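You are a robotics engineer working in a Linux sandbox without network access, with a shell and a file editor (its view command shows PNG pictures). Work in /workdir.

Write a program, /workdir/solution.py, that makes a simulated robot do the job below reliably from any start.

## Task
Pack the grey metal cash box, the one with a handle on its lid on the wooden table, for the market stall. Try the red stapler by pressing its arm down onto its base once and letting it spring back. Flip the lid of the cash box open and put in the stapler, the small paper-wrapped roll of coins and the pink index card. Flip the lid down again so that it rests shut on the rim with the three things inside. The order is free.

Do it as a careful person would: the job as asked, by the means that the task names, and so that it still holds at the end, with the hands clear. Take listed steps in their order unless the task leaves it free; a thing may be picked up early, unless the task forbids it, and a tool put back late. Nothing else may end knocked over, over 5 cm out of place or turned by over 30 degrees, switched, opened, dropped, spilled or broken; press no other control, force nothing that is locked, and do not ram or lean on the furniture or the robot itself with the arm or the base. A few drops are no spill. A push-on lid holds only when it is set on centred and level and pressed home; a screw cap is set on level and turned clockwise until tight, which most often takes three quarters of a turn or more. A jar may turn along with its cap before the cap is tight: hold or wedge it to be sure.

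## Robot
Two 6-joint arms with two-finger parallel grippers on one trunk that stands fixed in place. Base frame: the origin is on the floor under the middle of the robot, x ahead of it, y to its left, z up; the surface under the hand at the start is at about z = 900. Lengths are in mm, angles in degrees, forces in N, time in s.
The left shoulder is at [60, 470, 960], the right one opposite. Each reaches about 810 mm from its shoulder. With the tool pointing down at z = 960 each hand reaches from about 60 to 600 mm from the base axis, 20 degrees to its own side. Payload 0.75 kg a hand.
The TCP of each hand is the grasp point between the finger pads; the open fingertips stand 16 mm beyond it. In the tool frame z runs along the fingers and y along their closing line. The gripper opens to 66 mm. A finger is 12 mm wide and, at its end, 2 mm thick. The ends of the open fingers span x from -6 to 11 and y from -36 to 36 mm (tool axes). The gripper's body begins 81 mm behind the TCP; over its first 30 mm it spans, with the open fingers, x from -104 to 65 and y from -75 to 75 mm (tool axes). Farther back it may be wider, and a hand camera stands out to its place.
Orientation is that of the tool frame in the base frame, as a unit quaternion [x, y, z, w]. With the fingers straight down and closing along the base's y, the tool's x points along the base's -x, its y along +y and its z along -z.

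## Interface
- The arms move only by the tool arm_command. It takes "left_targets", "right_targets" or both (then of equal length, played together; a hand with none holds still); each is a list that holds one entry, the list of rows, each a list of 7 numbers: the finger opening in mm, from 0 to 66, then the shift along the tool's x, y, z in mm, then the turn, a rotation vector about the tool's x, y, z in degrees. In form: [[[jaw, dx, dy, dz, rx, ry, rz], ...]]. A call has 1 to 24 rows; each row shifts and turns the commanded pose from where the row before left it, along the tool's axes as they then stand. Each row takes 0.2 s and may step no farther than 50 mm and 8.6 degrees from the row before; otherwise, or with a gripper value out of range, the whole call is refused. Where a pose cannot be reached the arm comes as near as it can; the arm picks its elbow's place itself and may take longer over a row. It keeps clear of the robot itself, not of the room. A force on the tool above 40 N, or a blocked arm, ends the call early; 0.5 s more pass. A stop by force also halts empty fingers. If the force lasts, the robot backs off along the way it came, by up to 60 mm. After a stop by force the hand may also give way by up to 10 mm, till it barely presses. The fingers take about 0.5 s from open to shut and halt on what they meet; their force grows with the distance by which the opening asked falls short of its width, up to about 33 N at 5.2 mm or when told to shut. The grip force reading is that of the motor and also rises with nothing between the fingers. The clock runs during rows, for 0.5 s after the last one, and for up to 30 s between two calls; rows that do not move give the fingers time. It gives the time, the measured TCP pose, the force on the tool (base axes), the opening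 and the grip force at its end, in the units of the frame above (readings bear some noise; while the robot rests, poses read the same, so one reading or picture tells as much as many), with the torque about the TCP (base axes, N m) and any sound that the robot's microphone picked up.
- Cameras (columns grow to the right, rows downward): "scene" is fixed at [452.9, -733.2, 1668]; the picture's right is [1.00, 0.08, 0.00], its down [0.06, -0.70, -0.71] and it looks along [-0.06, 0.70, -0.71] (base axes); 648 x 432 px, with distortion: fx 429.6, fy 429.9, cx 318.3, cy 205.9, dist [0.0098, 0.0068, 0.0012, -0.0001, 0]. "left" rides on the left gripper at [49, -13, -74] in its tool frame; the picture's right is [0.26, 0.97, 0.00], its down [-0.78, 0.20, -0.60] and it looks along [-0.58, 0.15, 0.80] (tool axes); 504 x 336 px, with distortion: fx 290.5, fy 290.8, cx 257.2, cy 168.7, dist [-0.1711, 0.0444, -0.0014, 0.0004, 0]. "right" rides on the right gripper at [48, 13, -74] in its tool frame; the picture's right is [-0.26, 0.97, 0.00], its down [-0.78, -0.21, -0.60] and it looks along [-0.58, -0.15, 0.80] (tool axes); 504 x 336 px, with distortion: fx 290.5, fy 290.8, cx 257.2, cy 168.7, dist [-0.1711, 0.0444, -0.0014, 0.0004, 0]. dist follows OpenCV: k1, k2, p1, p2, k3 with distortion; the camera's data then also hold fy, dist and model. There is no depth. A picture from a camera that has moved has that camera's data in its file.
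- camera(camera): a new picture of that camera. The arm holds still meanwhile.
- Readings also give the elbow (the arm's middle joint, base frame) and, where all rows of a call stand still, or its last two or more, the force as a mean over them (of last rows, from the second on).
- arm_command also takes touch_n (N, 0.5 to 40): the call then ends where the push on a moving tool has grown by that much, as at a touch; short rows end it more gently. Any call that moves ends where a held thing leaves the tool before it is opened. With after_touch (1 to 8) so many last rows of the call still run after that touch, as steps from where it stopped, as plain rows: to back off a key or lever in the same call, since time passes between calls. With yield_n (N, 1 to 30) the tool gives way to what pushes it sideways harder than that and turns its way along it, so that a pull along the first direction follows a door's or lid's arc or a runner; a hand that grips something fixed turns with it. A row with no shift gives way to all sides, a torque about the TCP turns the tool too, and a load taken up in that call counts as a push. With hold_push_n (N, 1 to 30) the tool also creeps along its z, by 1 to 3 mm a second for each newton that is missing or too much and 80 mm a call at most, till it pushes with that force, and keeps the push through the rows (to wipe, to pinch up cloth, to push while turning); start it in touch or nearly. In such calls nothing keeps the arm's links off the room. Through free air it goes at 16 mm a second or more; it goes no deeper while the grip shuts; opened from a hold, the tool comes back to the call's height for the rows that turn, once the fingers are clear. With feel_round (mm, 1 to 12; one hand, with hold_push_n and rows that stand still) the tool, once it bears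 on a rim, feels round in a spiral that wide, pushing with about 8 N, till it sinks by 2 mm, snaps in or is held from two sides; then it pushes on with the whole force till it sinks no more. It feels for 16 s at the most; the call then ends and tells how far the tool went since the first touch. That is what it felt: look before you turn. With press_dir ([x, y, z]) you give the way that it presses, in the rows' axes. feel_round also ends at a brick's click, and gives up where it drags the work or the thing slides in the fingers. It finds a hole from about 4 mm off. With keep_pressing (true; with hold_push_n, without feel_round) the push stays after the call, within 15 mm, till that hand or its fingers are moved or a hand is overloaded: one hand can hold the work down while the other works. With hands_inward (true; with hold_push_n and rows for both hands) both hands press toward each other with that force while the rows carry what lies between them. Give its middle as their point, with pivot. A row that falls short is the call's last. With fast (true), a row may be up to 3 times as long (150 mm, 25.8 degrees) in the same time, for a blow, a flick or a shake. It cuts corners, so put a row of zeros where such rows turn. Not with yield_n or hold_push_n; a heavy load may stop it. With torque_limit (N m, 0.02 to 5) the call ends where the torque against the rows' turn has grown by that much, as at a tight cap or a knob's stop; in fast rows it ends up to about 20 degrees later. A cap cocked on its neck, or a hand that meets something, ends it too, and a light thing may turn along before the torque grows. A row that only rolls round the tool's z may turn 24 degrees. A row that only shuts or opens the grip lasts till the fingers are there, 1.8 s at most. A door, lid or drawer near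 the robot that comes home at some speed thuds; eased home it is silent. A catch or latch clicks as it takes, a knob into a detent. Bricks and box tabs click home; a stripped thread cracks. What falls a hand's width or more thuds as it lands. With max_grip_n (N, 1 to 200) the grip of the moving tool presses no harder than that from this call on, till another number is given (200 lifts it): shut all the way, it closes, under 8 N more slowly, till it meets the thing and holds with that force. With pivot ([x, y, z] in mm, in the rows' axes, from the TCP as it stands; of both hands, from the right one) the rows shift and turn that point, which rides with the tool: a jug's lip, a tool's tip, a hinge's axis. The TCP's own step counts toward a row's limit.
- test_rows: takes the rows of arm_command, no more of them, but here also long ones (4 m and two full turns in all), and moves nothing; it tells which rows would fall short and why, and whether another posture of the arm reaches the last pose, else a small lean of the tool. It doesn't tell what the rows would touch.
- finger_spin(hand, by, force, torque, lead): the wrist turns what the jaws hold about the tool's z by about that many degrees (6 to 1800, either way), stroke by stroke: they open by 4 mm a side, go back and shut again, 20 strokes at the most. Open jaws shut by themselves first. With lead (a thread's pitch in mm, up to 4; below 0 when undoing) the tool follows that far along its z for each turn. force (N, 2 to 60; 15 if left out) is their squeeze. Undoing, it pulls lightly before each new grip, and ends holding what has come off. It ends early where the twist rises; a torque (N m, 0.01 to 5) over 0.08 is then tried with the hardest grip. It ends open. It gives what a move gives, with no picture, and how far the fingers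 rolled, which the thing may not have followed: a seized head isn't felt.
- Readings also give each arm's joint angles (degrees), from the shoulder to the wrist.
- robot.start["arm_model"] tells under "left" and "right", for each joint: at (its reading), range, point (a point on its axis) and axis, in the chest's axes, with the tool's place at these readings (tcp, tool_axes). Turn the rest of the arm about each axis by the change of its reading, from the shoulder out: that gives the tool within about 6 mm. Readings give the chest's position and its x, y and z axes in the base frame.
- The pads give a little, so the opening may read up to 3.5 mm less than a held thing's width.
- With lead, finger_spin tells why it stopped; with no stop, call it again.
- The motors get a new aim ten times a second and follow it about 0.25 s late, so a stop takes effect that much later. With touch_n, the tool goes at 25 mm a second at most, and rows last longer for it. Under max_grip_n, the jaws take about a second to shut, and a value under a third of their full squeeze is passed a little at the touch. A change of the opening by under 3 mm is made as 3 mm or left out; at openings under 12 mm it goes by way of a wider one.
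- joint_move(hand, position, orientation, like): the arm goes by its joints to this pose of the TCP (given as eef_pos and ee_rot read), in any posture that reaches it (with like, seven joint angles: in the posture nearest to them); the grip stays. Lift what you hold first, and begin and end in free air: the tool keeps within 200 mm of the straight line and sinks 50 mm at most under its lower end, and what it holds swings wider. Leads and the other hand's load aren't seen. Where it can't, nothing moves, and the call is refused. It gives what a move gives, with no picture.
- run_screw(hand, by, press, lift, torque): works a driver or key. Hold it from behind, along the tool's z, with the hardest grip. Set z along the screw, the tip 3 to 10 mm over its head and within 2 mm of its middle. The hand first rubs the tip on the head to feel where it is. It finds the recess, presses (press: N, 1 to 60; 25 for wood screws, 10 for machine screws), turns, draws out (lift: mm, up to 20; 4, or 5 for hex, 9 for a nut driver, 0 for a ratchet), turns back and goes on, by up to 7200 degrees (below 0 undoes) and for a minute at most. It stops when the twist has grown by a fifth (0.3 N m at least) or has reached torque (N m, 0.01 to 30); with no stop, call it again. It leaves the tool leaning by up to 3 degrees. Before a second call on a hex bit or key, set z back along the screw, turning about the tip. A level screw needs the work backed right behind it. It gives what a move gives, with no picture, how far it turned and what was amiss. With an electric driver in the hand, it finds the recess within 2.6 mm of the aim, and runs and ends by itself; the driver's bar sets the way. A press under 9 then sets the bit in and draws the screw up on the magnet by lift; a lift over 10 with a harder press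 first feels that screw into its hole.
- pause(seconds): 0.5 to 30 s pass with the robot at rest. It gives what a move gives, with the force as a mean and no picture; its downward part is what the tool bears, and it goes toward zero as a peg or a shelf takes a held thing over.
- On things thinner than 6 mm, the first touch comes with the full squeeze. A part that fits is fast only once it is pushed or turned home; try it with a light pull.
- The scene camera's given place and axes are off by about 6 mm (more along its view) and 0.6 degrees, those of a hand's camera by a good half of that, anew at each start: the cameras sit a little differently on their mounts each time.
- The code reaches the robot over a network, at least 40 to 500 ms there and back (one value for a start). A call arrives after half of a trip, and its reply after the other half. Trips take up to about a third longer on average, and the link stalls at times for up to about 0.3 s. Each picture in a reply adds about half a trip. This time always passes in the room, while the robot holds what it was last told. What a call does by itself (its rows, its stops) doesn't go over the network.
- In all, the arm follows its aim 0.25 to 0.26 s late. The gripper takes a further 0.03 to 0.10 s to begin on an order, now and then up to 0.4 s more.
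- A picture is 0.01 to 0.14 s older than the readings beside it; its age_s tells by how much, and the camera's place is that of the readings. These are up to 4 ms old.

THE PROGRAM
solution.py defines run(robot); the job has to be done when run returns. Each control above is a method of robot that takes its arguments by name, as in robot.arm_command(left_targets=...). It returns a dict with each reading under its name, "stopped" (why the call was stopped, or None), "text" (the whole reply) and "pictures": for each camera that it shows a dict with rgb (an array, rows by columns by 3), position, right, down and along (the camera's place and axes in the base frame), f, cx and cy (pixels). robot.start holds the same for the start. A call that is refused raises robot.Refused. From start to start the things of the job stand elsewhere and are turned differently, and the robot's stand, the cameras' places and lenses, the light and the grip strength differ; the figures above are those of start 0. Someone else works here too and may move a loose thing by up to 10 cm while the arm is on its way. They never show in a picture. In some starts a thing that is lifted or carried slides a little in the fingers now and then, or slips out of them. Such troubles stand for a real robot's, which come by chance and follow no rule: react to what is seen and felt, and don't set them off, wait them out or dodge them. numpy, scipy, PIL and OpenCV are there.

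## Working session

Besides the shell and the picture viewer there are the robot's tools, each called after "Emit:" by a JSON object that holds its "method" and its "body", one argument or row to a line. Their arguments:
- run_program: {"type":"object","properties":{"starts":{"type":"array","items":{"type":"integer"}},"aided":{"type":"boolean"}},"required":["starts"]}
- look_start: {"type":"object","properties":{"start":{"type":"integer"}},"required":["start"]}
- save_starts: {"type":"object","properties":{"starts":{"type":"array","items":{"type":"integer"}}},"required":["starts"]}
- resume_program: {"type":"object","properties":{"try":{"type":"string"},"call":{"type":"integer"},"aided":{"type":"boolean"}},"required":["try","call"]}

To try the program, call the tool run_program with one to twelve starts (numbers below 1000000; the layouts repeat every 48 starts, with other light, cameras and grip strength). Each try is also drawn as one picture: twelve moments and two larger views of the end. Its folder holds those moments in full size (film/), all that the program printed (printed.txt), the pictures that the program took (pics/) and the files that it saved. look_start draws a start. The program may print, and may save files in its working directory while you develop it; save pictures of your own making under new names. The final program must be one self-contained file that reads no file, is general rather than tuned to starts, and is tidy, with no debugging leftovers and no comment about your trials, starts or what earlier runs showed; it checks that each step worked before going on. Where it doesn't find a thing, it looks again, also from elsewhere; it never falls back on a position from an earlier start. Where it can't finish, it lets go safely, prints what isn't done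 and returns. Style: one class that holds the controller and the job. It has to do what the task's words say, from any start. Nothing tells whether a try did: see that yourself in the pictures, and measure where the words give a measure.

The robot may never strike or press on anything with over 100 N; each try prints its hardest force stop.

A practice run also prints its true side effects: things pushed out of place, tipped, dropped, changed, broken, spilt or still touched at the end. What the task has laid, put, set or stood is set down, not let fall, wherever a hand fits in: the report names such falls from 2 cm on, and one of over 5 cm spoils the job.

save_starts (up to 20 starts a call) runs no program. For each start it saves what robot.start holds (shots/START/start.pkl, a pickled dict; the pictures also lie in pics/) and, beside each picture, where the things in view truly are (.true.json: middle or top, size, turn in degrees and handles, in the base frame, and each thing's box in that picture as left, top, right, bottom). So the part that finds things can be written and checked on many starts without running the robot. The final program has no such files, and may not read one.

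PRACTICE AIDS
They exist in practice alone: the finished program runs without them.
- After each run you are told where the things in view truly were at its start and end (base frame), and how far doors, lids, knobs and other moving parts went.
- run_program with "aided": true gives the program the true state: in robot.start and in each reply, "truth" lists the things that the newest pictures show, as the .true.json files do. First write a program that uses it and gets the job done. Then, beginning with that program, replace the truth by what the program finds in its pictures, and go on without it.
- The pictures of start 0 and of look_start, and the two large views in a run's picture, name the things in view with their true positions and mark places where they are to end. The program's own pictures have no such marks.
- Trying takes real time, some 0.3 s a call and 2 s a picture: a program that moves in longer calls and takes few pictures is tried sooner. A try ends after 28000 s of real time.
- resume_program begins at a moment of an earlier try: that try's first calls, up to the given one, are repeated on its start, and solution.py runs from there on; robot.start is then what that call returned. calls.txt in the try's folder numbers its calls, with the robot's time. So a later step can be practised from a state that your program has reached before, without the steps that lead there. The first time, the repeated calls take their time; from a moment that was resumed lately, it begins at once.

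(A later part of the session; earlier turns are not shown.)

```bash
cd /workdir && wc -l parts/*.py tools/*.py && cat parts/a_base.py parts/b_class.py
```

```text
   174 parts/a_base.py
    27 parts/b_class.py
    67 parts/c_shapes.py
    55 parts/d_kin.py
   336 parts/e_vision.py
   153 parts/f_motion.py
   114 parts/g_room.py
   225 parts/h_look.py
    78 parts/i_things.py
    85 parts/j_card.py
   220 parts/k_lid.py
    71 parts/l_job.py
    26 tools/an1.py
    12 tools/an2.py
    13 tools/an3.py
    32 tools/an4.py
    16 tools/an5.py
    27 tools/an6.py
    14 tools/an7.py
    12 tools/an8.py
     4 tools/build.py
    27 tools/camlib.py
    20 tools/col.py
    12 tools/crop.py
    51 tools/devlog.py
   103 tools/efit.py
    27 tools/fake.py
    47 tools/gfit.py
    72 tools/gfit2.py
    12 tools/mm.py
     8 tools/mont.py
    11 tools/plib.py
    18 tools/plot.py
     5 tools/sub.py
    13 tools/summ.py
     5 tools/t_d.py
     7 tools/t_edge.py
    30 tools/t_edge2.py
    17 tools/t_finger.py
    38 tools/t_finger2.py
    36 tools/t_fl.py
    12 tools/t_fl2.py
     7 tools/t_g.py
    21 tools/t_g2.py
    10 tools/t_handle.py
    22 tools/t_k.py
     5 tools/t_lid.py
     9 tools/t_maps.py
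    28 tools/t_pri.py
    21 tools/t_ref.py
     7 tools/t_scene.py
     8 tools/t_sur.py
    11 tools/t_top.py
    15 tools/truth.py
    27 tools/vis.py
  2523 total
"""Pack the cash box: try the stapler, open the lid, put the three things in and shut it.

Lengths are in mm and angles in degrees. Poses are 4 x 4 matrices, and the geometry
helpers take whole stacks of them, so that many candidate motions are rated at once.
"""
from collections import Counter
from functools import partial
from types import SimpleNamespace

import cv2
import numpy as np
from scipy.ndimage import maximum_filter
from scipy.spatial.transform import Rotation

X, Y, Z = 0, 1, 2
TABLE, BOARD = 900.0, 19.0

# The arm, as six joints: waist, shoulder, elbow, forearm roll, wrist pitch, tool roll.
UPPER_ARM, FOREARM, HAND, CRANK = 305.9, 300.0, 199.7, 11.31
JOINT_LOW = np.array([-110.0, -65, 52, -166, 18, -160])
JOINT_HIGH = np.array([110.0, 62, 158, 166, 117, 160])
JOINT_RESERVE = np.array([10, 5, 12, 6, 7, 8])
DEAD_BAND = np.array([0.12, 0.15, 0.2, 0.35, 0.35, 0.6])
FRICTION = np.array([0.15, 0.1, 0.1, 0.2, 0.25, 0.2])
LOAD_FRICTION = np.array([0, 0.1, 0.07, 0, 0, 0])
SAG = np.array([0, 0.14, 0.1, 0, 0, 0])
TIP = 16.0
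OPEN = 66.0
FINGER = np.array([(x, y, z) for xs, y, z in (((-2.2, 7.8), 0, 16), ((-2.2, 7.8), 1.7, 16),
                                              ((-10.3, 12.1), 2.1, -8), ((-11, 12.8), 11.6, -8)) for x in xs])

# The things. The box's y points to its front, the stapler's x to its nose.
BOX, STAPLER, COINS, CARD, STAMP = "cash box", "stapler", "coin roll", "index card", "stamp"
PACKED = (CARD, COINS, STAPLER)
BOX_FLOOR = 4.0
HINGE_Y, HINGE_Z, LID_OPEN = -86.0, 54.0, 105.0
LID_BLOCKS = [((0, 0, 78), (120, 79, 4)), ((0, 82, 65), (124, 2, 11)), ((0, -82, 65), (124, 2, 11)),
              ((123, 0, 65), (2, 83, 11)), ((-123, 0, 65), (2, 83, 11)), ((0, 0, 85), (47, 5, 5))]
LID_TOP = 81.5

# The motions: jaw openings, widths of what is held, and the bounds of the values that are planned.
LIFT, BACK_OFF, CARD_INSIDE, CIRCLE, MOST_TRIES = 70.0, 55.0, 15.0, 17.0, 10
GRIPS = {STAPLER: SimpleNamespace(taking=56, leaving=44, widths=(27, 40), bounds=[(-15, 15), (-42, 42), (0, 0), (0, 1)]),
         COINS: SimpleNamespace(taking=42, leaving=33, widths=(19, 29), bounds=[(-10, 10), (-35, 35), (-18, 18), (0, 1)]),
         CARD: SimpleNamespace(taking=56, leaving=13, widths=(0.6, 5))}
PINCH = [(6, 40), (-65, 65), (-70, 70), (12, 24), (0, 1)]
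LAYING = [(-50, 50), (-32, 32), (-200, 200), (26, 45)]
FLICK_MARKS = [(0, 211, 6), (0, 186, -32), (0, 167, -32), (0, 163, 125), (0, 150, 41),
               (35, 158, -3), (55, 158, -3), (75, 158, -3), (96, 158, -3)]
PULL_ANGLES = np.array([LID_OPEN, LID_OPEN, 88, 70])
LOWERING_MARKS = [(68, 158, 3), (50, 156, -1), (30, 156, -3), (12, 158, -3), (3, 162, -3), (1, 182, -2), (1, 215, 15)]


def turn(axis, degrees):
    """Rotation about a coordinate axis."""
    angle = np.radians(degrees)
    i, j = (axis + 1) % 3, (axis + 2) % 3
    pose = np.zeros(np.shape(angle) + (4, 4))
    pose[..., 3, 3] = pose[..., axis, axis] = 1
    pose[..., i, i] = pose[..., j, j] = np.cos(angle)
    pose[..., j, i] = np.sin(angle)
    pose[..., i, j] = -np.sin(angle)
    return pose


def shift(x=0.0, y=0.0, z=0.0):
    """Translation."""
    pose = np.zeros(np.broadcast(x, y, z).shape + (4, 4)) + np.eye(4)
    pose[..., X, 3], pose[..., Y, 3], pose[..., Z, 3] = x, y, z
    return pose


def motion(step):
    """Pose of a step given as a translation followed by a rotation vector."""
    step = np.asarray(step, float)
    pose = shift(step[..., 0], step[..., 1], step[..., 2])
    pose[..., :3, :3] = Rotation.from_rotvec(np.radians(step[..., 3:])).as_matrix()
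    return pose


def step_between(first, second):
    """The step, in the axes of the first pose, that leads to the second."""
    change = inverse(first) @ second
    return np.r_[change[:3, 3], np.degrees(Rotation.from_matrix(change[:3, :3]).as_rotvec())]


def inverse(pose):
    result = np.zeros_like(pose)
    result[..., :3, :3] = np.swapaxes(pose[..., :3, :3], -1, -2)
    result[..., :3, 3:] = -result[..., :3, :3] @ pose[..., :3, 3:]
    result[..., 3, 3] = 1
    return result


def apply(pose, points):
    return points @ np.swapaxes(pose[..., :3, :3], -1, -2) + pose[..., None, :3, 3]


def aimed(azimuth, tilt, roll):
    """Tool orientation: tilted from straight down toward an azimuth, then rolled."""
    return turn(Z, azimuth) @ turn(Y, 180 - tilt) @ turn(Z, roll)


def lying(x, y, yaw, height=0.0):
    """Pose of a thing that lies on the table."""
    return shift(x, y, TABLE + height) @ turn(Z, yaw)


def place_in(pose):
    """The x, y and yaw of a pose."""
    return np.array([pose[X, 3], pose[Y, 3], bearing(pose[Y, X], pose[X, X])])


def downward(pitch, roll, flip):
    """Tool orientation near straight down, closing along y, and turned end for end where flip is over a half."""
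    return turn(X, roll) @ turn(Y, 180 + pitch) @ turn(Z, 180 * np.round(flip))


def sidelong(azimuth, dip, flip):
    """Tool orientation that dips below the level, with one finger over the other."""
    return aimed(azimuth, 90 - dip, 180 * np.round(flip) - 90)


def tips(back=0.0, aside=0.0):
    """The TCP as seen from between the fingertips, drawn back and moved along the closing line."""
    return shift(-2.8, aside, -TIP - back)


def stacked(*poses):
    return np.stack(np.broadcast_arrays(*poses), -3)


def columns(*values):
    """Trial values, made ready to be combined with the marks of a motion."""
    return [np.asarray(value)[..., None] for value in values]


def hinged(angle):
    """Turns points of the box's frame along with its lid."""
    return shift(0, HINGE_Y, HINGE_Z) @ turn(X, angle) @ shift(0, -HINGE_Y, -HINGE_Z)


def wrapped(degrees, period=360):
    return (degrees + period / 2) % period - period / 2


def bearing(y, x):
    return np.degrees(np.arctan2(y, x))


def rounded_outline(half_x, half_y, z, radius=8.0):
    """Corner points of a level rectangle with rounded corners."""
    angles = np.radians(np.arange(4)[:, None] * 90 + [0, 45, 90])
    x = np.array([[1], [-1], [-1], [1]]) * (half_x - radius) + radius * np.cos(angles)
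    y = np.array([[1], [1], [-1], [-1]]) * (half_y - radius) + radius * np.sin(angles)
    return np.stack([x.ravel(), y.ravel(), np.full(12, float(z))], -1)


def border_probes(half_x, half_y, z, gap, spacing):
    """Probes (x, y, z, weight) just inside and just outside a level rectangle."""
    probes = []
    for sign in (1, -1):
        for offset, weight in ((-gap, 1), (gap, -1)):
            for x in np.linspace(gap - half_x, half_x - gap, int(2 * half_x / spacing) + 2)[1:-1]:
                probes.append((x, sign * (half_y + offset), z, weight))
            for y in np.linspace(gap - half_y, half_y - gap, int(2 * half_y / spacing) + 2)[1:-1]:
                probes.append((sign * (half_x + offset), y, z, weight))
    return probes


class Setback(Exception):
    """A step did not work out; the reason is its message."""


class CashBoxPacker:
    """Controls the two arms, one at a time, and does the job with them."""

    def __init__(self, robot):
        self.robot = robot
        self.random = np.random.default_rng(0)
        self.things = self.build_things()
        self.arms = {name: SimpleNamespace(name=name, shoulder=np.array([60.0, y, 960.0]), jaw=OPEN, load=None,
                                           heading=np.ones(6), bias=np.zeros((2, 6)))
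                     for name, y in (("left", 470), ("right", -470))}
        self.wood = {}
        self.heard = ""
        self.pressed = False
        self.lid = 0.0
        self.latched = True
        self.flick_strength = 149
        self.box_home = np.zeros(3)
        self.swept = []
        self.edge = None
        self.left_end = 170.0
        self.tray_side = -1200.0
        self.start_estimate()
        self.note(robot.start)
        for arm in self.arms.values():
            arm.home = arm.read
            arm.sight = self.make_view(arm.name, robot.start["pictures"][arm.name])
```

```bash
cd /workdir && cat parts/c_shapes.py parts/d_kin.py
```

```text
    # ---------------------------------------------------------------- shapes

    @staticmethod
    def build_things():
        """What the things look like: colour, convex parts, search probes and symmetry."""
        body = np.vstack([rounded_outline(119.2, 78.2, 0.5), rounded_outline(125, 84, 52.5)])
        lid = np.vstack([rounded_outline(125 - inset, 84 - inset, z)
                         for inset, z in ((0, 53), (2, 74), (7, 77), (18, 81.5))])
        stations = ((-70, 15.8, 27.6, 39.5), (-40, 17.2, 33.3, 47.2), (0, 17.5, 36.3, 54.5),
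                    (40, 17.6, 44.9, 57.1), (66, 14.7, 45.9, 55.4))
        cap = np.array([(x, side * y, z) for x, w, low, top in stations for side in (1, -1)
                        for y, z in ((w, low), (w, top - 6), (w - 3, top - 2), (w - 9, top))])
        cap_probes = [(x, y, z, weight) for x, z in ((-55, 38), (-30, 44), (0, 48), (25, 51), (50, 51))
                      for y, weight in ((-7, 1), (7, 1), (-31, -1), (31, -1))]
        cap_probes += [(-62, 0, 38, 2), (-84, 0, 38, -2), (59, 0, 51, 2), (80, 0, 51, -2)]
        around = np.radians(np.arange(0, 360, 30))
        roll = np.array([(x, 12.5 * np.sin(a), 12.5 + 12.5 * np.cos(a)) for x in (-35, 35) for a in around])
        band_probes = [(side * x, y, z, weight) for side in (1, -1)
                       for y, z in ((-9.5, 20.5), (-5, 24), (0, 24), (5, 24), (9.5, 20.5))
                       for x, weight in ((28.5, 1), (19, -0.5), (38, -0.3))]
        band_probes += [(x, y, 20.5, -0.5) for x in (-28.5, 28.5) for y in (-22, 22)]
        stamp = np.vstack([rounded_outline(31, 16, 1), rounded_outline(16, 16, 78)])
        stamp_probes = [(x, 0, 18, 1) for x in (-24, -15, 15, 24)] + [(0, 0, 35, 1), (0, 0, 50, 1)]
        stamp_probes += [(8 * np.sin(a), 8 * np.cos(a), 62, 1) for a in around[::2]]
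        stamp_probes += [(48 * np.sin(a), 34 * np.cos(a), z, -0.5) for a in around for z in (8, 62)]

        walls = [((0, y, 27), (124, 5, 26)) for y in (-79, 79)]
        walls += [((x, 0, 27), (5, 83, 26)) for x in (-120, 120)]
        stapler_balls = [(x, 0, z, 19) for x, top in ((-57, 22), (-20, 33), (20, 38), (57, 38)) for z in (19, top)]
        card_balls = [(x, y, 1, 1) for x in np.linspace(-63, 63, 5) for y in (-37, 0, 37)]
        box_balls = [(x, y, 30, 16) for x, y, _, inside in border_probes(125, 84, 0, 8, 22) if inside > 0]
        roll_balls = [(x, 0, 12.5, 12.5) for x in (-24, 0, 24)]

        def thing(balls=(), period=180, blur=3.0, zone=((440, -30), (180, 560)), **looks):
            return SimpleNamespace(balls=np.array(balls), period=period, blur=blur, zone=zone, found=False,
                                   packed=False, **looks)

        return {
            CARD: thing(colour="pink", sure=0.4, parts=[rounded_outline(63.5, 38, 1, 0.1)],
                        probes=border_probes(63.5, 38, 1, 4, 14),
                        blocks=[((0, 0, 0.5), (63.5, 38, 0.5))], balls=card_balls),
            STAPLER: thing(colour="red", sure=0.45, parts=[cap], probes=cap_probes, period=360, blur=5.0,
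                           blocks=[((0, 0, 28.5), (75, 19, 28.5))], balls=stapler_balls),
            BOX: thing(colour="grey", sure=0.18, parts=[body, lid], zone=((540, -100), (220, 290)),
                       blocks=walls, balls=box_balls + [(x, y, 30, 16) for x in (-117, 117) for y in (-76, 76)],
                       probes=border_probes(121, 80, 12, 6, 22) + border_probes(122, 81, 74, 5, 22)),
            COINS: thing(colour="orange", sure=0.35, parts=[roll], probes=band_probes, blur=1.0,
                         blocks=[((0, 0, 12.5), (35, 13, 12.5))], balls=roll_balls),
            STAMP: thing(colour="brown", sure=0.3, parts=[stamp], probes=stamp_probes, zone=((400, -380), (120, 300)),
                         blocks=[((0, 0, 43), (36, 36, 42))]),
        }

    @staticmethod
    def hand_balls(jaw):
        """Balls (x, y, z, radius) in the tool's frame that fill the gripper and the wrist."""
        balls = []
        for z, half_width, thickness in ((14.5, 5.5, 3), (8, 7, 5), (0, 9, 8), (-10, 12, 12), (-22, 16, 17),
                                         (-36, 22, 23), (-52, 28, 28), (-68, 22, 26)):
            radius = thickness / 2
            middle = np.interp(z, [-12, 16], [0, 2.8])
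            balls += [(middle + x * (half_width - radius), y * (jaw / 2 + radius), z, radius)
                      for x in (-1, 1) for y in (-1, 1)]
        balls += [(x, y, -91, 18) for x in (-8, 8) for y in (-62, -37, -12, 12, 37, 62)]
        balls += [(50, -13, -84, 17), (50, 13, -84, 17), (-50, 0, -124, 22), (-84, -13, -118, 25),
                  (-84, 13, -118, 25), (0, 0, -128, 36), (0, 0, -164, 42), (0, 0, -HAND, 48)]
        return np.array(balls)

    # ------------------------------------------------------------ kinematics

    @staticmethod
    def links(arm, joints):
        """Frames at the shoulder, the elbow, the wrist (before and after its pitch) and the TCP."""
        waist, shoulder, elbow, roll, pitch, spin = np.moveaxis(joints, -1, 0)
        upper = shift(*arm.shoulder) @ turn(Z, waist) @ turn(Y, shoulder + CRANK)
        fore = upper @ shift(z=UPPER_ARM) @ turn(Y, elbow - CRANK)
        wrist = fore @ shift(z=FOREARM) @ turn(Z, roll)
        hand = wrist @ turn(Y, pitch)
        return upper, fore, wrist, hand, hand @ shift(z=HAND) @ turn(Z, spin)

    def tool_at(self, arm, joints):
        return self.links(arm, joints)[-1]

    @staticmethod
    def joints_for(arm, pose):
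        """Joint angles for a tool pose. Out of reach, the elbow's angle sinks below its range."""
        wrist = pose[..., :3, 3] - HAND * pose[..., :3, Z] - arm.shoulder
        waist = bearing(wrist[..., Y], wrist[..., X])
        distance = np.linalg.norm(wrist, axis=-1)
        cosine = (distance ** 2 - UPPER_ARM ** 2 - FOREARM ** 2) / (2 * UPPER_ARM * FOREARM)
        bend = np.arccos(np.clip(cosine, -1, 1))
        rise = (bearing(np.hypot(wrist[..., X], wrist[..., Y]), wrist[..., Z])
                - bearing(FOREARM * np.sin(bend), UPPER_ARM + FOREARM * np.cos(bend)))
        bend = np.degrees(bend)
        rest = turn(Y, -rise - bend) @ turn(Z, -waist) @ pose
        beyond = np.maximum(distance - UPPER_ARM - FOREARM, 0)
        return np.stack([waist, rise - CRANK, bend + CRANK - beyond / 2, bearing(rest[..., Y, Z], rest[..., X, Z]),
                         np.degrees(np.arccos(np.clip(rest[..., Z, Z], -1, 1))),
                         bearing(rest[..., Z, Y], -rest[..., Z, X])], -1)

    def weight_torques(self, arm, joints):
        """Rough torque (N m) of the arm's own weight about each joint."""
        upper, fore, wrist, hand, _ = self.links(arm, joints)
        masses = np.array([0.8, 0.8, 0.25, 0.8])
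        centres = np.array([(frame @ shift(z=z))[:3, 3]
                            for frame, z in ((upper, UPPER_ARM / 2), (fore, FOREARM / 2), (wrist, 0), (hand, 85))])
        torques = np.zeros(6)
        for joint, (frame, axis) in enumerate(((upper, Y), (fore, Y), (wrist, Z), (wrist, Y))):
            moment = masses[joint:] @ np.cross(centres[joint:] - frame[:3, 3], [0, 0, -9.81e-3])
            torques[joint + 1] = moment @ frame[:3, axis]
        return torques

    def joint_errors(self, arm, torques, state):
        """How far the joints truly stand from their readings: an offset and a sag under weight."""
        return state[..., self.slots[arm.name, "offset"]] + state[..., self.slots[arm.name, "sag"]] * torques

    def arm_balls(self, arm, joints, balls):
        """Centres and radii of the hand's balls and of some along the forearm."""
        _, fore, _, _, tool = self.links(arm, joints)
        along = np.array([(0, 0, z) for z in np.linspace(0, FOREARM, 7)[:-1]])
        centres = np.concatenate([apply(tool, balls[:, :3]), apply(fore, along)], -2)
        return centres, np.r_[balls[:, 3], np.full(len(along), 48.0)]
```

```bash
cd /workdir && cat parts/e_vision.py
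```

```text
    # ---------------------------------------------------------------- seeing
    # One Gaussian estimate holds the places of the things together with the errors of the
    # joints and of the cameras' mounts. Every picture refines it by the things' outlines.

    def start_estimate(self):
        spreads = {("scene", "mount"): [5, 5, 10, 0.6, 0.6, 0.6]}
        for hand in ("left", "right"):
            spreads[hand, "offset"] = [0.8, 1, 0.8, 2.5, 1.3, 2.5]
            spreads[hand, "sag"] = [1e-3, 0.04, 0.15, 0.4, 0.4, 1e-3]
            spreads[hand, "mount"] = [2.3, 2.3, 5, 0.35, 0.35, 0.35]
        spreads.update({name: [1, 1, 1] for name in self.things})
        ends = np.cumsum([len(spread) for spread in spreads.values()])
        self.slots = {key: np.arange(end - len(spread), end) for (key, spread), end in zip(spreads.items(), ends)}
        self.state = np.zeros(ends[-1])
        self.covariance = np.diag(np.concatenate(list(spreads.values())) ** 2.0)

    def place_of(self, name):
        return self.state[self.slots[name]].copy()

    def pose_of(self, name, state=None):
        x, y, yaw = np.moveaxis((self.state if state is None else state)[..., self.slots[name]], -1, 0)
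        return lying(x, y, yaw, BOX_FLOOR * self.things[name].packed)

    def forget(self, key, values, spread):
        """Start a part of the estimate afresh."""
        slots = self.slots[key]
        self.state[slots] = values
        self.covariance[slots, :] = self.covariance[:, slots] = 0
        self.covariance[slots, slots] = np.square(spread)

    def believe(self, name, place, spread=8.0):
        self.forget(name, place, [spread, spread, spread / 2])
        self.things[name].found = True

    def camera_pose(self, view, state=None):
        state = self.state if state is None else state
        pose = view.mount @ motion(state[..., self.slots[view.name, "mount"]])
        return self.carrier_pose(view, state) @ pose

    def carrier_pose(self, view, state):
        if view.name == "scene":
            return np.eye(4)
        arm = self.arms[view.name]
        return self.tool_at(arm, view.joints + self.joint_errors(arm, view.torques, state))

    @staticmethod
    def pixels(view, points):
        """Where points, given in the camera's frame, show in the picture."""
        depth = np.maximum(points[..., Z], 1)
        x, y = points[..., X] / depth, points[..., Y] / depth
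        k1, k2, p1, p2, _ = view.distortion
        square = np.minimum(x * x + y * y, 2.5)
        gain = 1 + square * (k1 + square * k2)
        bent = np.stack([x * gain + 2 * p1 * x * y + p2 * (square + 2 * x * x),
                         y * gain + 2 * p2 * x * y + p1 * (square + 2 * y * y)], -1)
        return np.clip(bent * view.focal + view.centre, -3000, 3000)

    @staticmethod
    def sample(image, pixels, outside=0.0):
        pixels = pixels.astype(np.float32)
        return cv2.remap(image, pixels[..., 0], pixels[..., 1], cv2.INTER_LINEAR, borderValue=outside)

    def level_pixels(self, view, xs, ys, z):
        """Pixels of a level grid, rows along x and columns along y."""
        grid = np.stack(np.broadcast_arrays(xs[:, None], ys[None, :], z), -1)
        return self.pixels(view, apply(inverse(self.camera_pose(view)), grid))

    def make_view(self, name, picture):
        """A picture with its camera's model, the parts hidden by the arms, and its colour maps."""
        pose = shift(*picture["position"])
        axes = np.column_stack([picture["right"], picture["down"], picture["along"]])
        pose[:3, :3] = Rotation.from_matrix(axes).as_matrix()
        view = SimpleNamespace(name=name, mount=pose, distortion=np.array(picture["dist"], float),
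                               focal=np.array([picture["f"], picture["fy"]]),
                               centre=np.array([picture["cx"], picture["cy"]]),
                               rgb=np.asarray(picture["rgb"], np.float32))
        if name != "scene":
            arm = self.arms[name]
            view.joints, view.jaw = arm.read, arm.width
            view.torques = self.weight_torques(arm, arm.read)
            view.mount = inverse(self.tool_at(arm, arm.read)) @ pose
        view.arms = [(arm, self.true_joints(arm), arm.width, self.load_balls(arm)) for arm in self.arms.values()]
        view.hidden = self.hidden_by_arms(view)
        view.maps = self.colour_maps(view)
        return view

    def hidden_by_arms(self, view):
        height, width = view.rgb.shape[:2]
        grid = np.stack(np.meshgrid(np.arange(1.5, width, 4), np.arange(1.5, height, 4)), -1)
        rays = cv2.undistortPoints(((grid - view.centre) / view.focal).reshape(-1, 1, 2), np.eye(3), view.distortion)
        rays = np.c_[rays[:, 0], np.ones(len(rays))]
        rays /= np.linalg.norm(rays, axis=1, keepdims=True)
        hidden = np.zeros(len(rays), bool)
        for arm, joints, jaw, load in view.arms:
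            if arm.name == view.name:
                joints = view.joints + self.joint_errors(arm, view.torques, self.state)
            balls = np.vstack([self.hand_balls(jaw), np.maximum(load, [-np.inf] * 3 + [24])])
            centres, radii = self.arm_balls(arm, joints, balls)
            centres = apply(inverse(self.camera_pose(view)), centres)
            distances = np.linalg.norm(centres, axis=1)
            radii = radii + (2 if arm.name == view.name else 10)
            apart = distances > radii + 12
            hidden |= (rays @ centres[apart].T > np.sqrt(distances[apart] ** 2 - radii[apart] ** 2)).any(1)
        return cv2.resize(hidden.reshape(grid.shape[:2]).astype(np.float32), (width, height))

    def colour_maps(self, view):
        """How much each pixel is of each colour, from 0 to 1, judged against the table's wood."""
        logs = np.log(cv2.GaussianBlur(view.rgb, (0, 0), 0.7) + 6)
        features = np.dstack([logs[..., 0] - logs[..., 1], logs[..., 1] - logs[..., 2], logs[..., 1]])
        pixels = self.level_pixels(view, np.arange(300, 620, 8.0), np.arange(-450, 400, 8.0), TABLE)
        red, yellow, light = self.sample(features, pixels)[self.sample(view.hidden, pixels, 1) < 0.1].T
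        wood = (red + yellow > 0.18) & (red + yellow < 0.65) & (abs(red - yellow) < 0.18) & (light > 3.9)
        if wood.sum() > 40:
            self.wood[view.name] = np.median([red[wood], yellow[wood], light[wood]], axis=1)
        table = self.wood.get(view.name, np.array([0.16, 0.2, 5.0]))
        red, yellow, light = np.moveaxis(features - table.astype(np.float32), -1, 0)
        warmth = red + yellow

        def above(values, level, softness):
            return np.clip(0.5 + (values - np.float32(level)) / softness, 0, 1)

        lit = above(light, -1.5, 0.4)
        return {
            "light": light,
            "line": cv2.morphologyEx(light, cv2.MORPH_BLACKHAT, np.ones((7, 7), np.uint8)) * 3,
            "cool": above(-warmth, 0.12, 0.16),
            "dark": above(-light, 0.85, 0.4),
            "grey": above(-warmth, 0.12, 0.16) * above(warmth, -0.385, 0.07) * above(yellow - red, -0.25, 0.1) * lit,
            "pink": above(red - yellow, 0.2, 0.16) * above(-yellow, 0.07, 0.08) * above(-red, -0.5, 0.15) * lit,
            "red": above(red, 0.3, 0.25) * above(red - yellow, 0.33, 0.2) * above(yellow, -0.27, 0.1),
            "orange": above(warmth, 0.25, 0.3) * above(yellow, 0.03, 0.1) * above(light, -0.9, 0.3),
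            "brown": above(warmth, 0.17, 0.2) * above(yellow, 0.02, 0.1) * above(-light, 0.05, 0.3) * lit,
        }

    def probes_of(self, name):
        if name == BOX and self.lid:
            upright = apply(hinged(self.lid), np.array([(x, y, 66) for x in (-110, 0, 110) for y in (-30, 65)]))
            probes = border_probes(121, 80, 12, 6, 22) + border_probes(125, 84, 52, 5, 22)
            return np.vstack([probes, np.c_[upright, np.ones(len(upright))]])
        return np.array(self.things[name].probes, float)

    def match_scores(self, name, view, xs, ys, yaws):
        """How well the thing fits a picture at each place of a grid: about 1 at best."""
        thing, probes, cell = self.things[name], self.probes_of(name), xs[1] - xs[0]
        pad = int(np.hypot(probes[:, X], probes[:, Y]).max() / cell) + 2
        wide_x, wide_y = (axis[0] + cell * np.arange(-pad, len(axis) + pad) for axis in (xs, ys))
        evidence = (view.maps[thing.colour] - 0.5) * (1 - view.hidden)
        layers = {z: self.sample(evidence, self.level_pixels(view, wide_x, wide_y, TABLE + z + BOX_FLOOR * thing.packed))
                  for z in set(probes[:, Z])}
        scores = np.zeros((len(yaws), len(xs), len(ys)), np.float32)
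        for score, yaw in zip(scores, yaws):
            cells = np.round(apply(turn(Z, yaw), probes[:, :3]) / cell).astype(int) + pad
            for (i, j, _), (z, weight) in zip(cells, probes[:, 2:]):
                score += np.float32(weight) * layers[z][i:i + len(xs), j:j + len(ys)]
        return scores / np.maximum(probes[:, 3], 0).sum()

    def match_grid(self, name, view, place, leeway, cell, yaws):
        """Places around a given one, and their scores."""
        xs, ys = (middle + np.arange(-half, half + cell / 2, cell) for middle, half in zip(place, leeway))
        yaws = place[2] + yaws
        places = np.stack(np.meshgrid(yaws, xs, ys, indexing="ij"), -1)[..., [1, 2, 0]]
        on_table = xs[:, None] > (self.edge or 0) + 25 * (name == STAMP)
        return places, self.match_scores(name, view, xs, ys, yaws) * on_table

    def discover(self, name, views):
        """Search the table for a thing, in pictures that may be some cm out of line."""
        thing, total = self.things[name], 0
        middle, leeway = thing.zone
        for view in views:
            places, scores = self.match_grid(name, view, (*middle, 0), leeway, 3.5, np.arange(0, thing.period, 9))
            for other in self.things:
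                if other != name and self.things[other].found and not self.things[other].packed:
                    offsets = apply(inverse(self.pose_of(other)), np.dstack([places[0, ..., :2], 0 * scores[0]]))
                    half = abs(self.things[other].parts[0]).max(0) + 8 if other != BOX or not self.lid else [0, 0]
                    scores[:, (abs(offsets[..., X]) < half[X]) & (abs(offsets[..., Y]) < half[Y])] = 0
            scores = np.clip(scores - thing.sure / 2, 0, None)
            total = total + maximum_filter(scores, (3, 9, 9), mode="wrap") + 0.2 * scores
        thing.found = False
        if total.max() > thing.sure * 0.7:
            self.believe(name, places[np.unravel_index(total.argmax(), total.shape)], 15)

    def varied_states(self):
        return self.state + 1e-3 * np.vstack([np.zeros(len(self.state)), np.eye(len(self.state))])

    def track(self, name, view, aimed_at=False):
        """Match a known thing in a picture, also if it has been moved. Tells whether it shows."""
        thing, states = self.things[name], self.varied_states()
        to_camera = inverse(self.camera_pose(view, states))
        pixels = self.pixels(view, apply(to_camera @ self.pose_of(name, states), np.vstack(thing.parts)))
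        slopes = (pixels[1:] - pixels[0]).reshape(len(self.state), -1).T
        slopes = np.linalg.pinv(slopes[:, self.slots[name]]) @ slopes
        doubt = slopes @ self.covariance @ slopes.T + np.diag([3.0, 3.0, 4.0]) ** 2
        reach = 90 if name in (CARD, COINS) else 54
        places, scores = self.match_grid(name, view, self.place_of(name), (129, 129), 3, np.arange(-reach, reach + 1, 6))
        offsets = places - self.place_of(name)
        surprise = ((offsets @ np.linalg.inv(doubt)) * offsets).sum(-1)
        best = np.unravel_index((scores - 0.012 * np.minimum(surprise, 16)).argmax(), scores.shape)
        if scores[best] < thing.sure:
            return False
        if surprise[best] > 16:
            if not aimed_at and scores[best] < 1.5 * thing.sure:
                return False
            self.believe(name, places[best], 20)
            return self.track(name, view)
        places, scores = self.match_grid(name, view, places[best], (20, 20), 1, np.arange(-16, 17, 2))
        places, weights = places.reshape(-1, 3), np.exp((scores.ravel() - scores.max()) / 0.02)
        noise = np.cov(places.T, aweights=weights, bias=True) + np.eye(3) * thing.blur ** 2
        gain = self.covariance @ slopes.T @ np.linalg.inv(slopes @ self.covariance @ slopes.T + noise)
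        self.state = self.state + gain @ (np.average(places, 0, weights) - self.place_of(name))
        self.covariance = self.covariance - gain @ slopes @ self.covariance
        return True

    def spots(self, name):
        """Some points that a look at the thing should take in."""
        thing = self.things[name]
        points = np.vstack([thing.parts[0], apply(hinged(self.lid), thing.parts[1])] if name == BOX else thing.parts)
        return apply(self.pose_of(name), points[::len(points) // 12 | 1] * [1.1, 1.1, 1])

    def outline_of(self, view, pose, shape, least_spacing):
        """Points along a convex part's outline, their pixels and their outward normals."""
        x, y, z = apply(pose, shape).mean(0)
        facing = apply(turn(X, bearing(y, np.hypot(x, z))) @ turn(Y, -bearing(x, z)) @ pose, shape)
        if facing[:, Z].min() < 10 or z < 0:
            return None
        hull = cv2.convexHull((1000 * facing[:, :2] / facing[:, 2:]).astype(np.float32), returnPoints=False)
        hull = shape[np.r_[hull[:, 0], hull[0]]]
        lengths = np.r_[0, np.cumsum(np.linalg.norm(np.diff(hull, axis=0), axis=1))]
        spacing = max(np.linalg.norm([x, y, z]) * 5 / view.focal[0], least_spacing)
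        marks = np.arange(0, lengths[-1] - 0.3, spacing)[:, None] + [0, 0.3]
        points = np.stack([np.interp(marks, lengths, column) for column in hull.T], -1)
        return self.with_normals(view, pose, points[:, 0], points[:, 1])

    def with_normals(self, view, pose, points, neighbours):
        pixels = self.pixels(view, apply(pose, points))
        tangents = self.pixels(view, apply(pose, neighbours)) - pixels
        return points, pixels, tangents[:, ::-1] * [1, -1] / (np.linalg.norm(tangents, axis=1, keepdims=True) + 1e-9)

    def finger_samples(self, view):
        """Outlines of the fingertips: per part its owner (none), colour, points, pixels and normals."""
        pose = inverse(self.camera_pose(view)) @ self.carrier_pose(view, self.state)
        outlines = [self.outline_of(view, pose, (FINGER + [0, view.jaw / 2, 0]) * [1, side, 1], 1.5) for side in (1, -1)]
        return [(None, "dark", *(part[outline[0][:, Z] > -4] for part in outline)) for outline in outlines]

    def thing_samples(self, view):
        """The same for the things, as far as nothing else stands before or behind their outlines."""
        to_camera = inverse(self.camera_pose(view))
        cover, outlines = view.hidden.copy(), []
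        for name, thing in self.things.items():
            shapes = [thing.parts[0], apply(hinged(self.lid), thing.parts[1])] if name == BOX else thing.parts
            for shape in shapes if thing.found else []:
                outline = self.outline_of(view, to_camera @ self.pose_of(name), shape, 4)
                if outline is not None:
                    cv2.fillPoly(cover, [np.round(outline[1]).astype(np.int32)], 1.0)
                    if name in (BOX, STAPLER, CARD) and not thing.packed:
                        outlines.append((name, outline))
        samples = []
        for name, (points, pixels, normals) in outlines:
            clear = self.sample(cover, (pixels + 3 * normals)[None], 1)[0] < 0.1
            clear &= (points[:, Z] > 30) | (name != BOX)
            samples.append((name, self.things[name].colour, points[clear], pixels[clear], normals[clear]))
        if self.things[BOX].found and not self.lid:
            samples.append(self.seam_samples(view, to_camera @ self.pose_of(BOX)))
        return [sample for sample in samples if len(sample[2])]

    def seam_samples(self, view, pose):
        """The same for the dark line between the box and its shut lid, on the walls that face the camera."""
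        along = np.arange(-108, 109, 8.0)
        points = np.array([(x, y, 53) for x in along[abs(along) > 40] for y in (-84, 84)]
                          + [(x, y, 53) for y in along[abs(along) < 70] for x in (-125, 125)])
        outward = np.where(abs(points) == [125, 84, 0], np.sign(points), 0)
        to_eye = inverse(pose)[:3, 3] - points
        facing = (to_eye * outward).sum(1) > 0.3 * np.linalg.norm(to_eye, axis=1)
        points, pixels, normals = self.with_normals(view, pose, points, points + np.cross(outward, [0, 0, 0.3]))
        clear = facing & (self.sample(view.hidden, pixels[None], 1)[0] < 0.1)
        return BOX, "line", points[clear], pixels[clear], normals[clear]

    def find_edges(self, view, owner, colour, pixels, normals, reach):
        """How far along each normal the part's colour ends, and whether it plainly does so."""
        offsets = np.arange(-int(reach.max()) - 4, int(reach.max()) + 5)
        lines = pixels[:, None] + normals[:, None] * offsets[:, None]
        share = self.sample(view.maps[colour], lines)
        blocked = self.sample(view.hidden if owner else np.zeros_like(view.hidden), lines, 1) > 0.1
        windows = np.lib.stride_tricks.sliding_window_view
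        kernel = [0, 0, 0, 1, 1.6, 1, 0, 0, 0] if colour == "line" else [1, 1, 1, 0.6, 0, -0.6, -1, -1, -1]
        drop = windows(share, 9, axis=1) @ np.array(kernel) / 3.6
        drop[windows(blocked, 9, axis=1).any(-1) | (abs(offsets[4:-4]) > reach[:, None])] = 0
        rows = np.arange(len(pixels))
        best = (drop * (1 - 0.3 * (offsets[4:-4] / reach[:, None]) ** 2)).argmax(1)
        if colour == "line":
            near = share[rows[:, None], best[:, None] + np.arange(2, 7)] ** 2 + 1e-6
            return offsets[4:-4][best] + near @ np.arange(-2, 3) / near.sum(1), drop[rows, best] > 0.2
        colours = self.sample(view.rgb, lines)[rows[:, None], best[:, None] + np.arange(1, 8)]
        colours = colours - 0.8 * colours.mean(-1, keepdims=True)
        contrast = colours[:, 0] - colours[:, -1]
        inside = np.einsum("ijk,ik->ij", colours - colours[:, -1:], contrast)
        inside = np.clip(inside / (np.square(contrast).sum(1, keepdims=True) + 1e-6), 0, 1)
        return offsets[4:-4][best] + inside.sum(1) - 3.5, drop[rows, best] > 0.4

    def refine(self, views, samples_of):
        """Fit the estimate to the outlines in pictures."""
        prior, stiffness = self.state.copy(), np.linalg.inv(self.covariance)
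        for shrink in (1, 0.7, 0.45, 0.3, 0.15, 0, 0):
            states, found = self.varied_states(), []
            for view in views:
                to_camera = inverse(self.camera_pose(view, states))
                for owner, colour, points, pixels, normals in samples_of(view):
                    pose = self.pose_of(owner, states) if owner else self.carrier_pose(view, states)
                    seen = apply(to_camera @ pose, points)
                    slopes = ((self.pixels(view, seen[1:]) - pixels) * normals).sum(-1).T / 1e-3
                    spread = np.sqrt(((slopes @ self.covariance) * slopes).sum(1))
                    reach = np.clip(shrink * np.minimum(3 * spread, 40), 3, 5 if colour == "line" else None)
                    miss, plain = self.find_edges(view, owner, colour, pixels, normals, reach)
                    noise = np.hypot(1.2, view.focal[0] / seen[0, :, Z]) * (1.5 if colour == "grey" else 1)
                    found.append(np.c_[miss, reach, noise, slopes][plain])
            if sum(map(len, found)) < 12:
                self.state = prior
                return
            found = np.vstack(found)
            (misses, reaches, noises), slopes, change = found[:, :3].T, found[:, 3:], np.zeros(len(prior))
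            for scale in (1, 0.5, 0.3, 0.2, 0.2):
                left = misses - slopes @ change
                weights = 1 / (noises ** 2 + (reaches / 4) ** 2) / (1 + (left / (scale * reaches + 0.3)) ** 2)
                information = stiffness + slopes.T @ (slopes * weights[:, None])
                pull = slopes.T @ (weights * misses) + stiffness @ (prior - self.state)
                change = np.linalg.solve(information, pull)
            self.state = self.state + change
        self.covariance = np.linalg.inv(information)

    def fit_fingers(self, arm, views):
        """Find how a hand's camera truly sits, from the fingertips: they are dark in every picture."""
        own = [view for view in views if view.name == arm.name] + [arm.sight]
        arm.sight.maps["dark"] = np.min([view.maps["dark"] for view in own], 0)
        self.refine([arm.sight], self.finger_samples)
        for view in own:
            view.hidden = self.hidden_by_arms(view)
```

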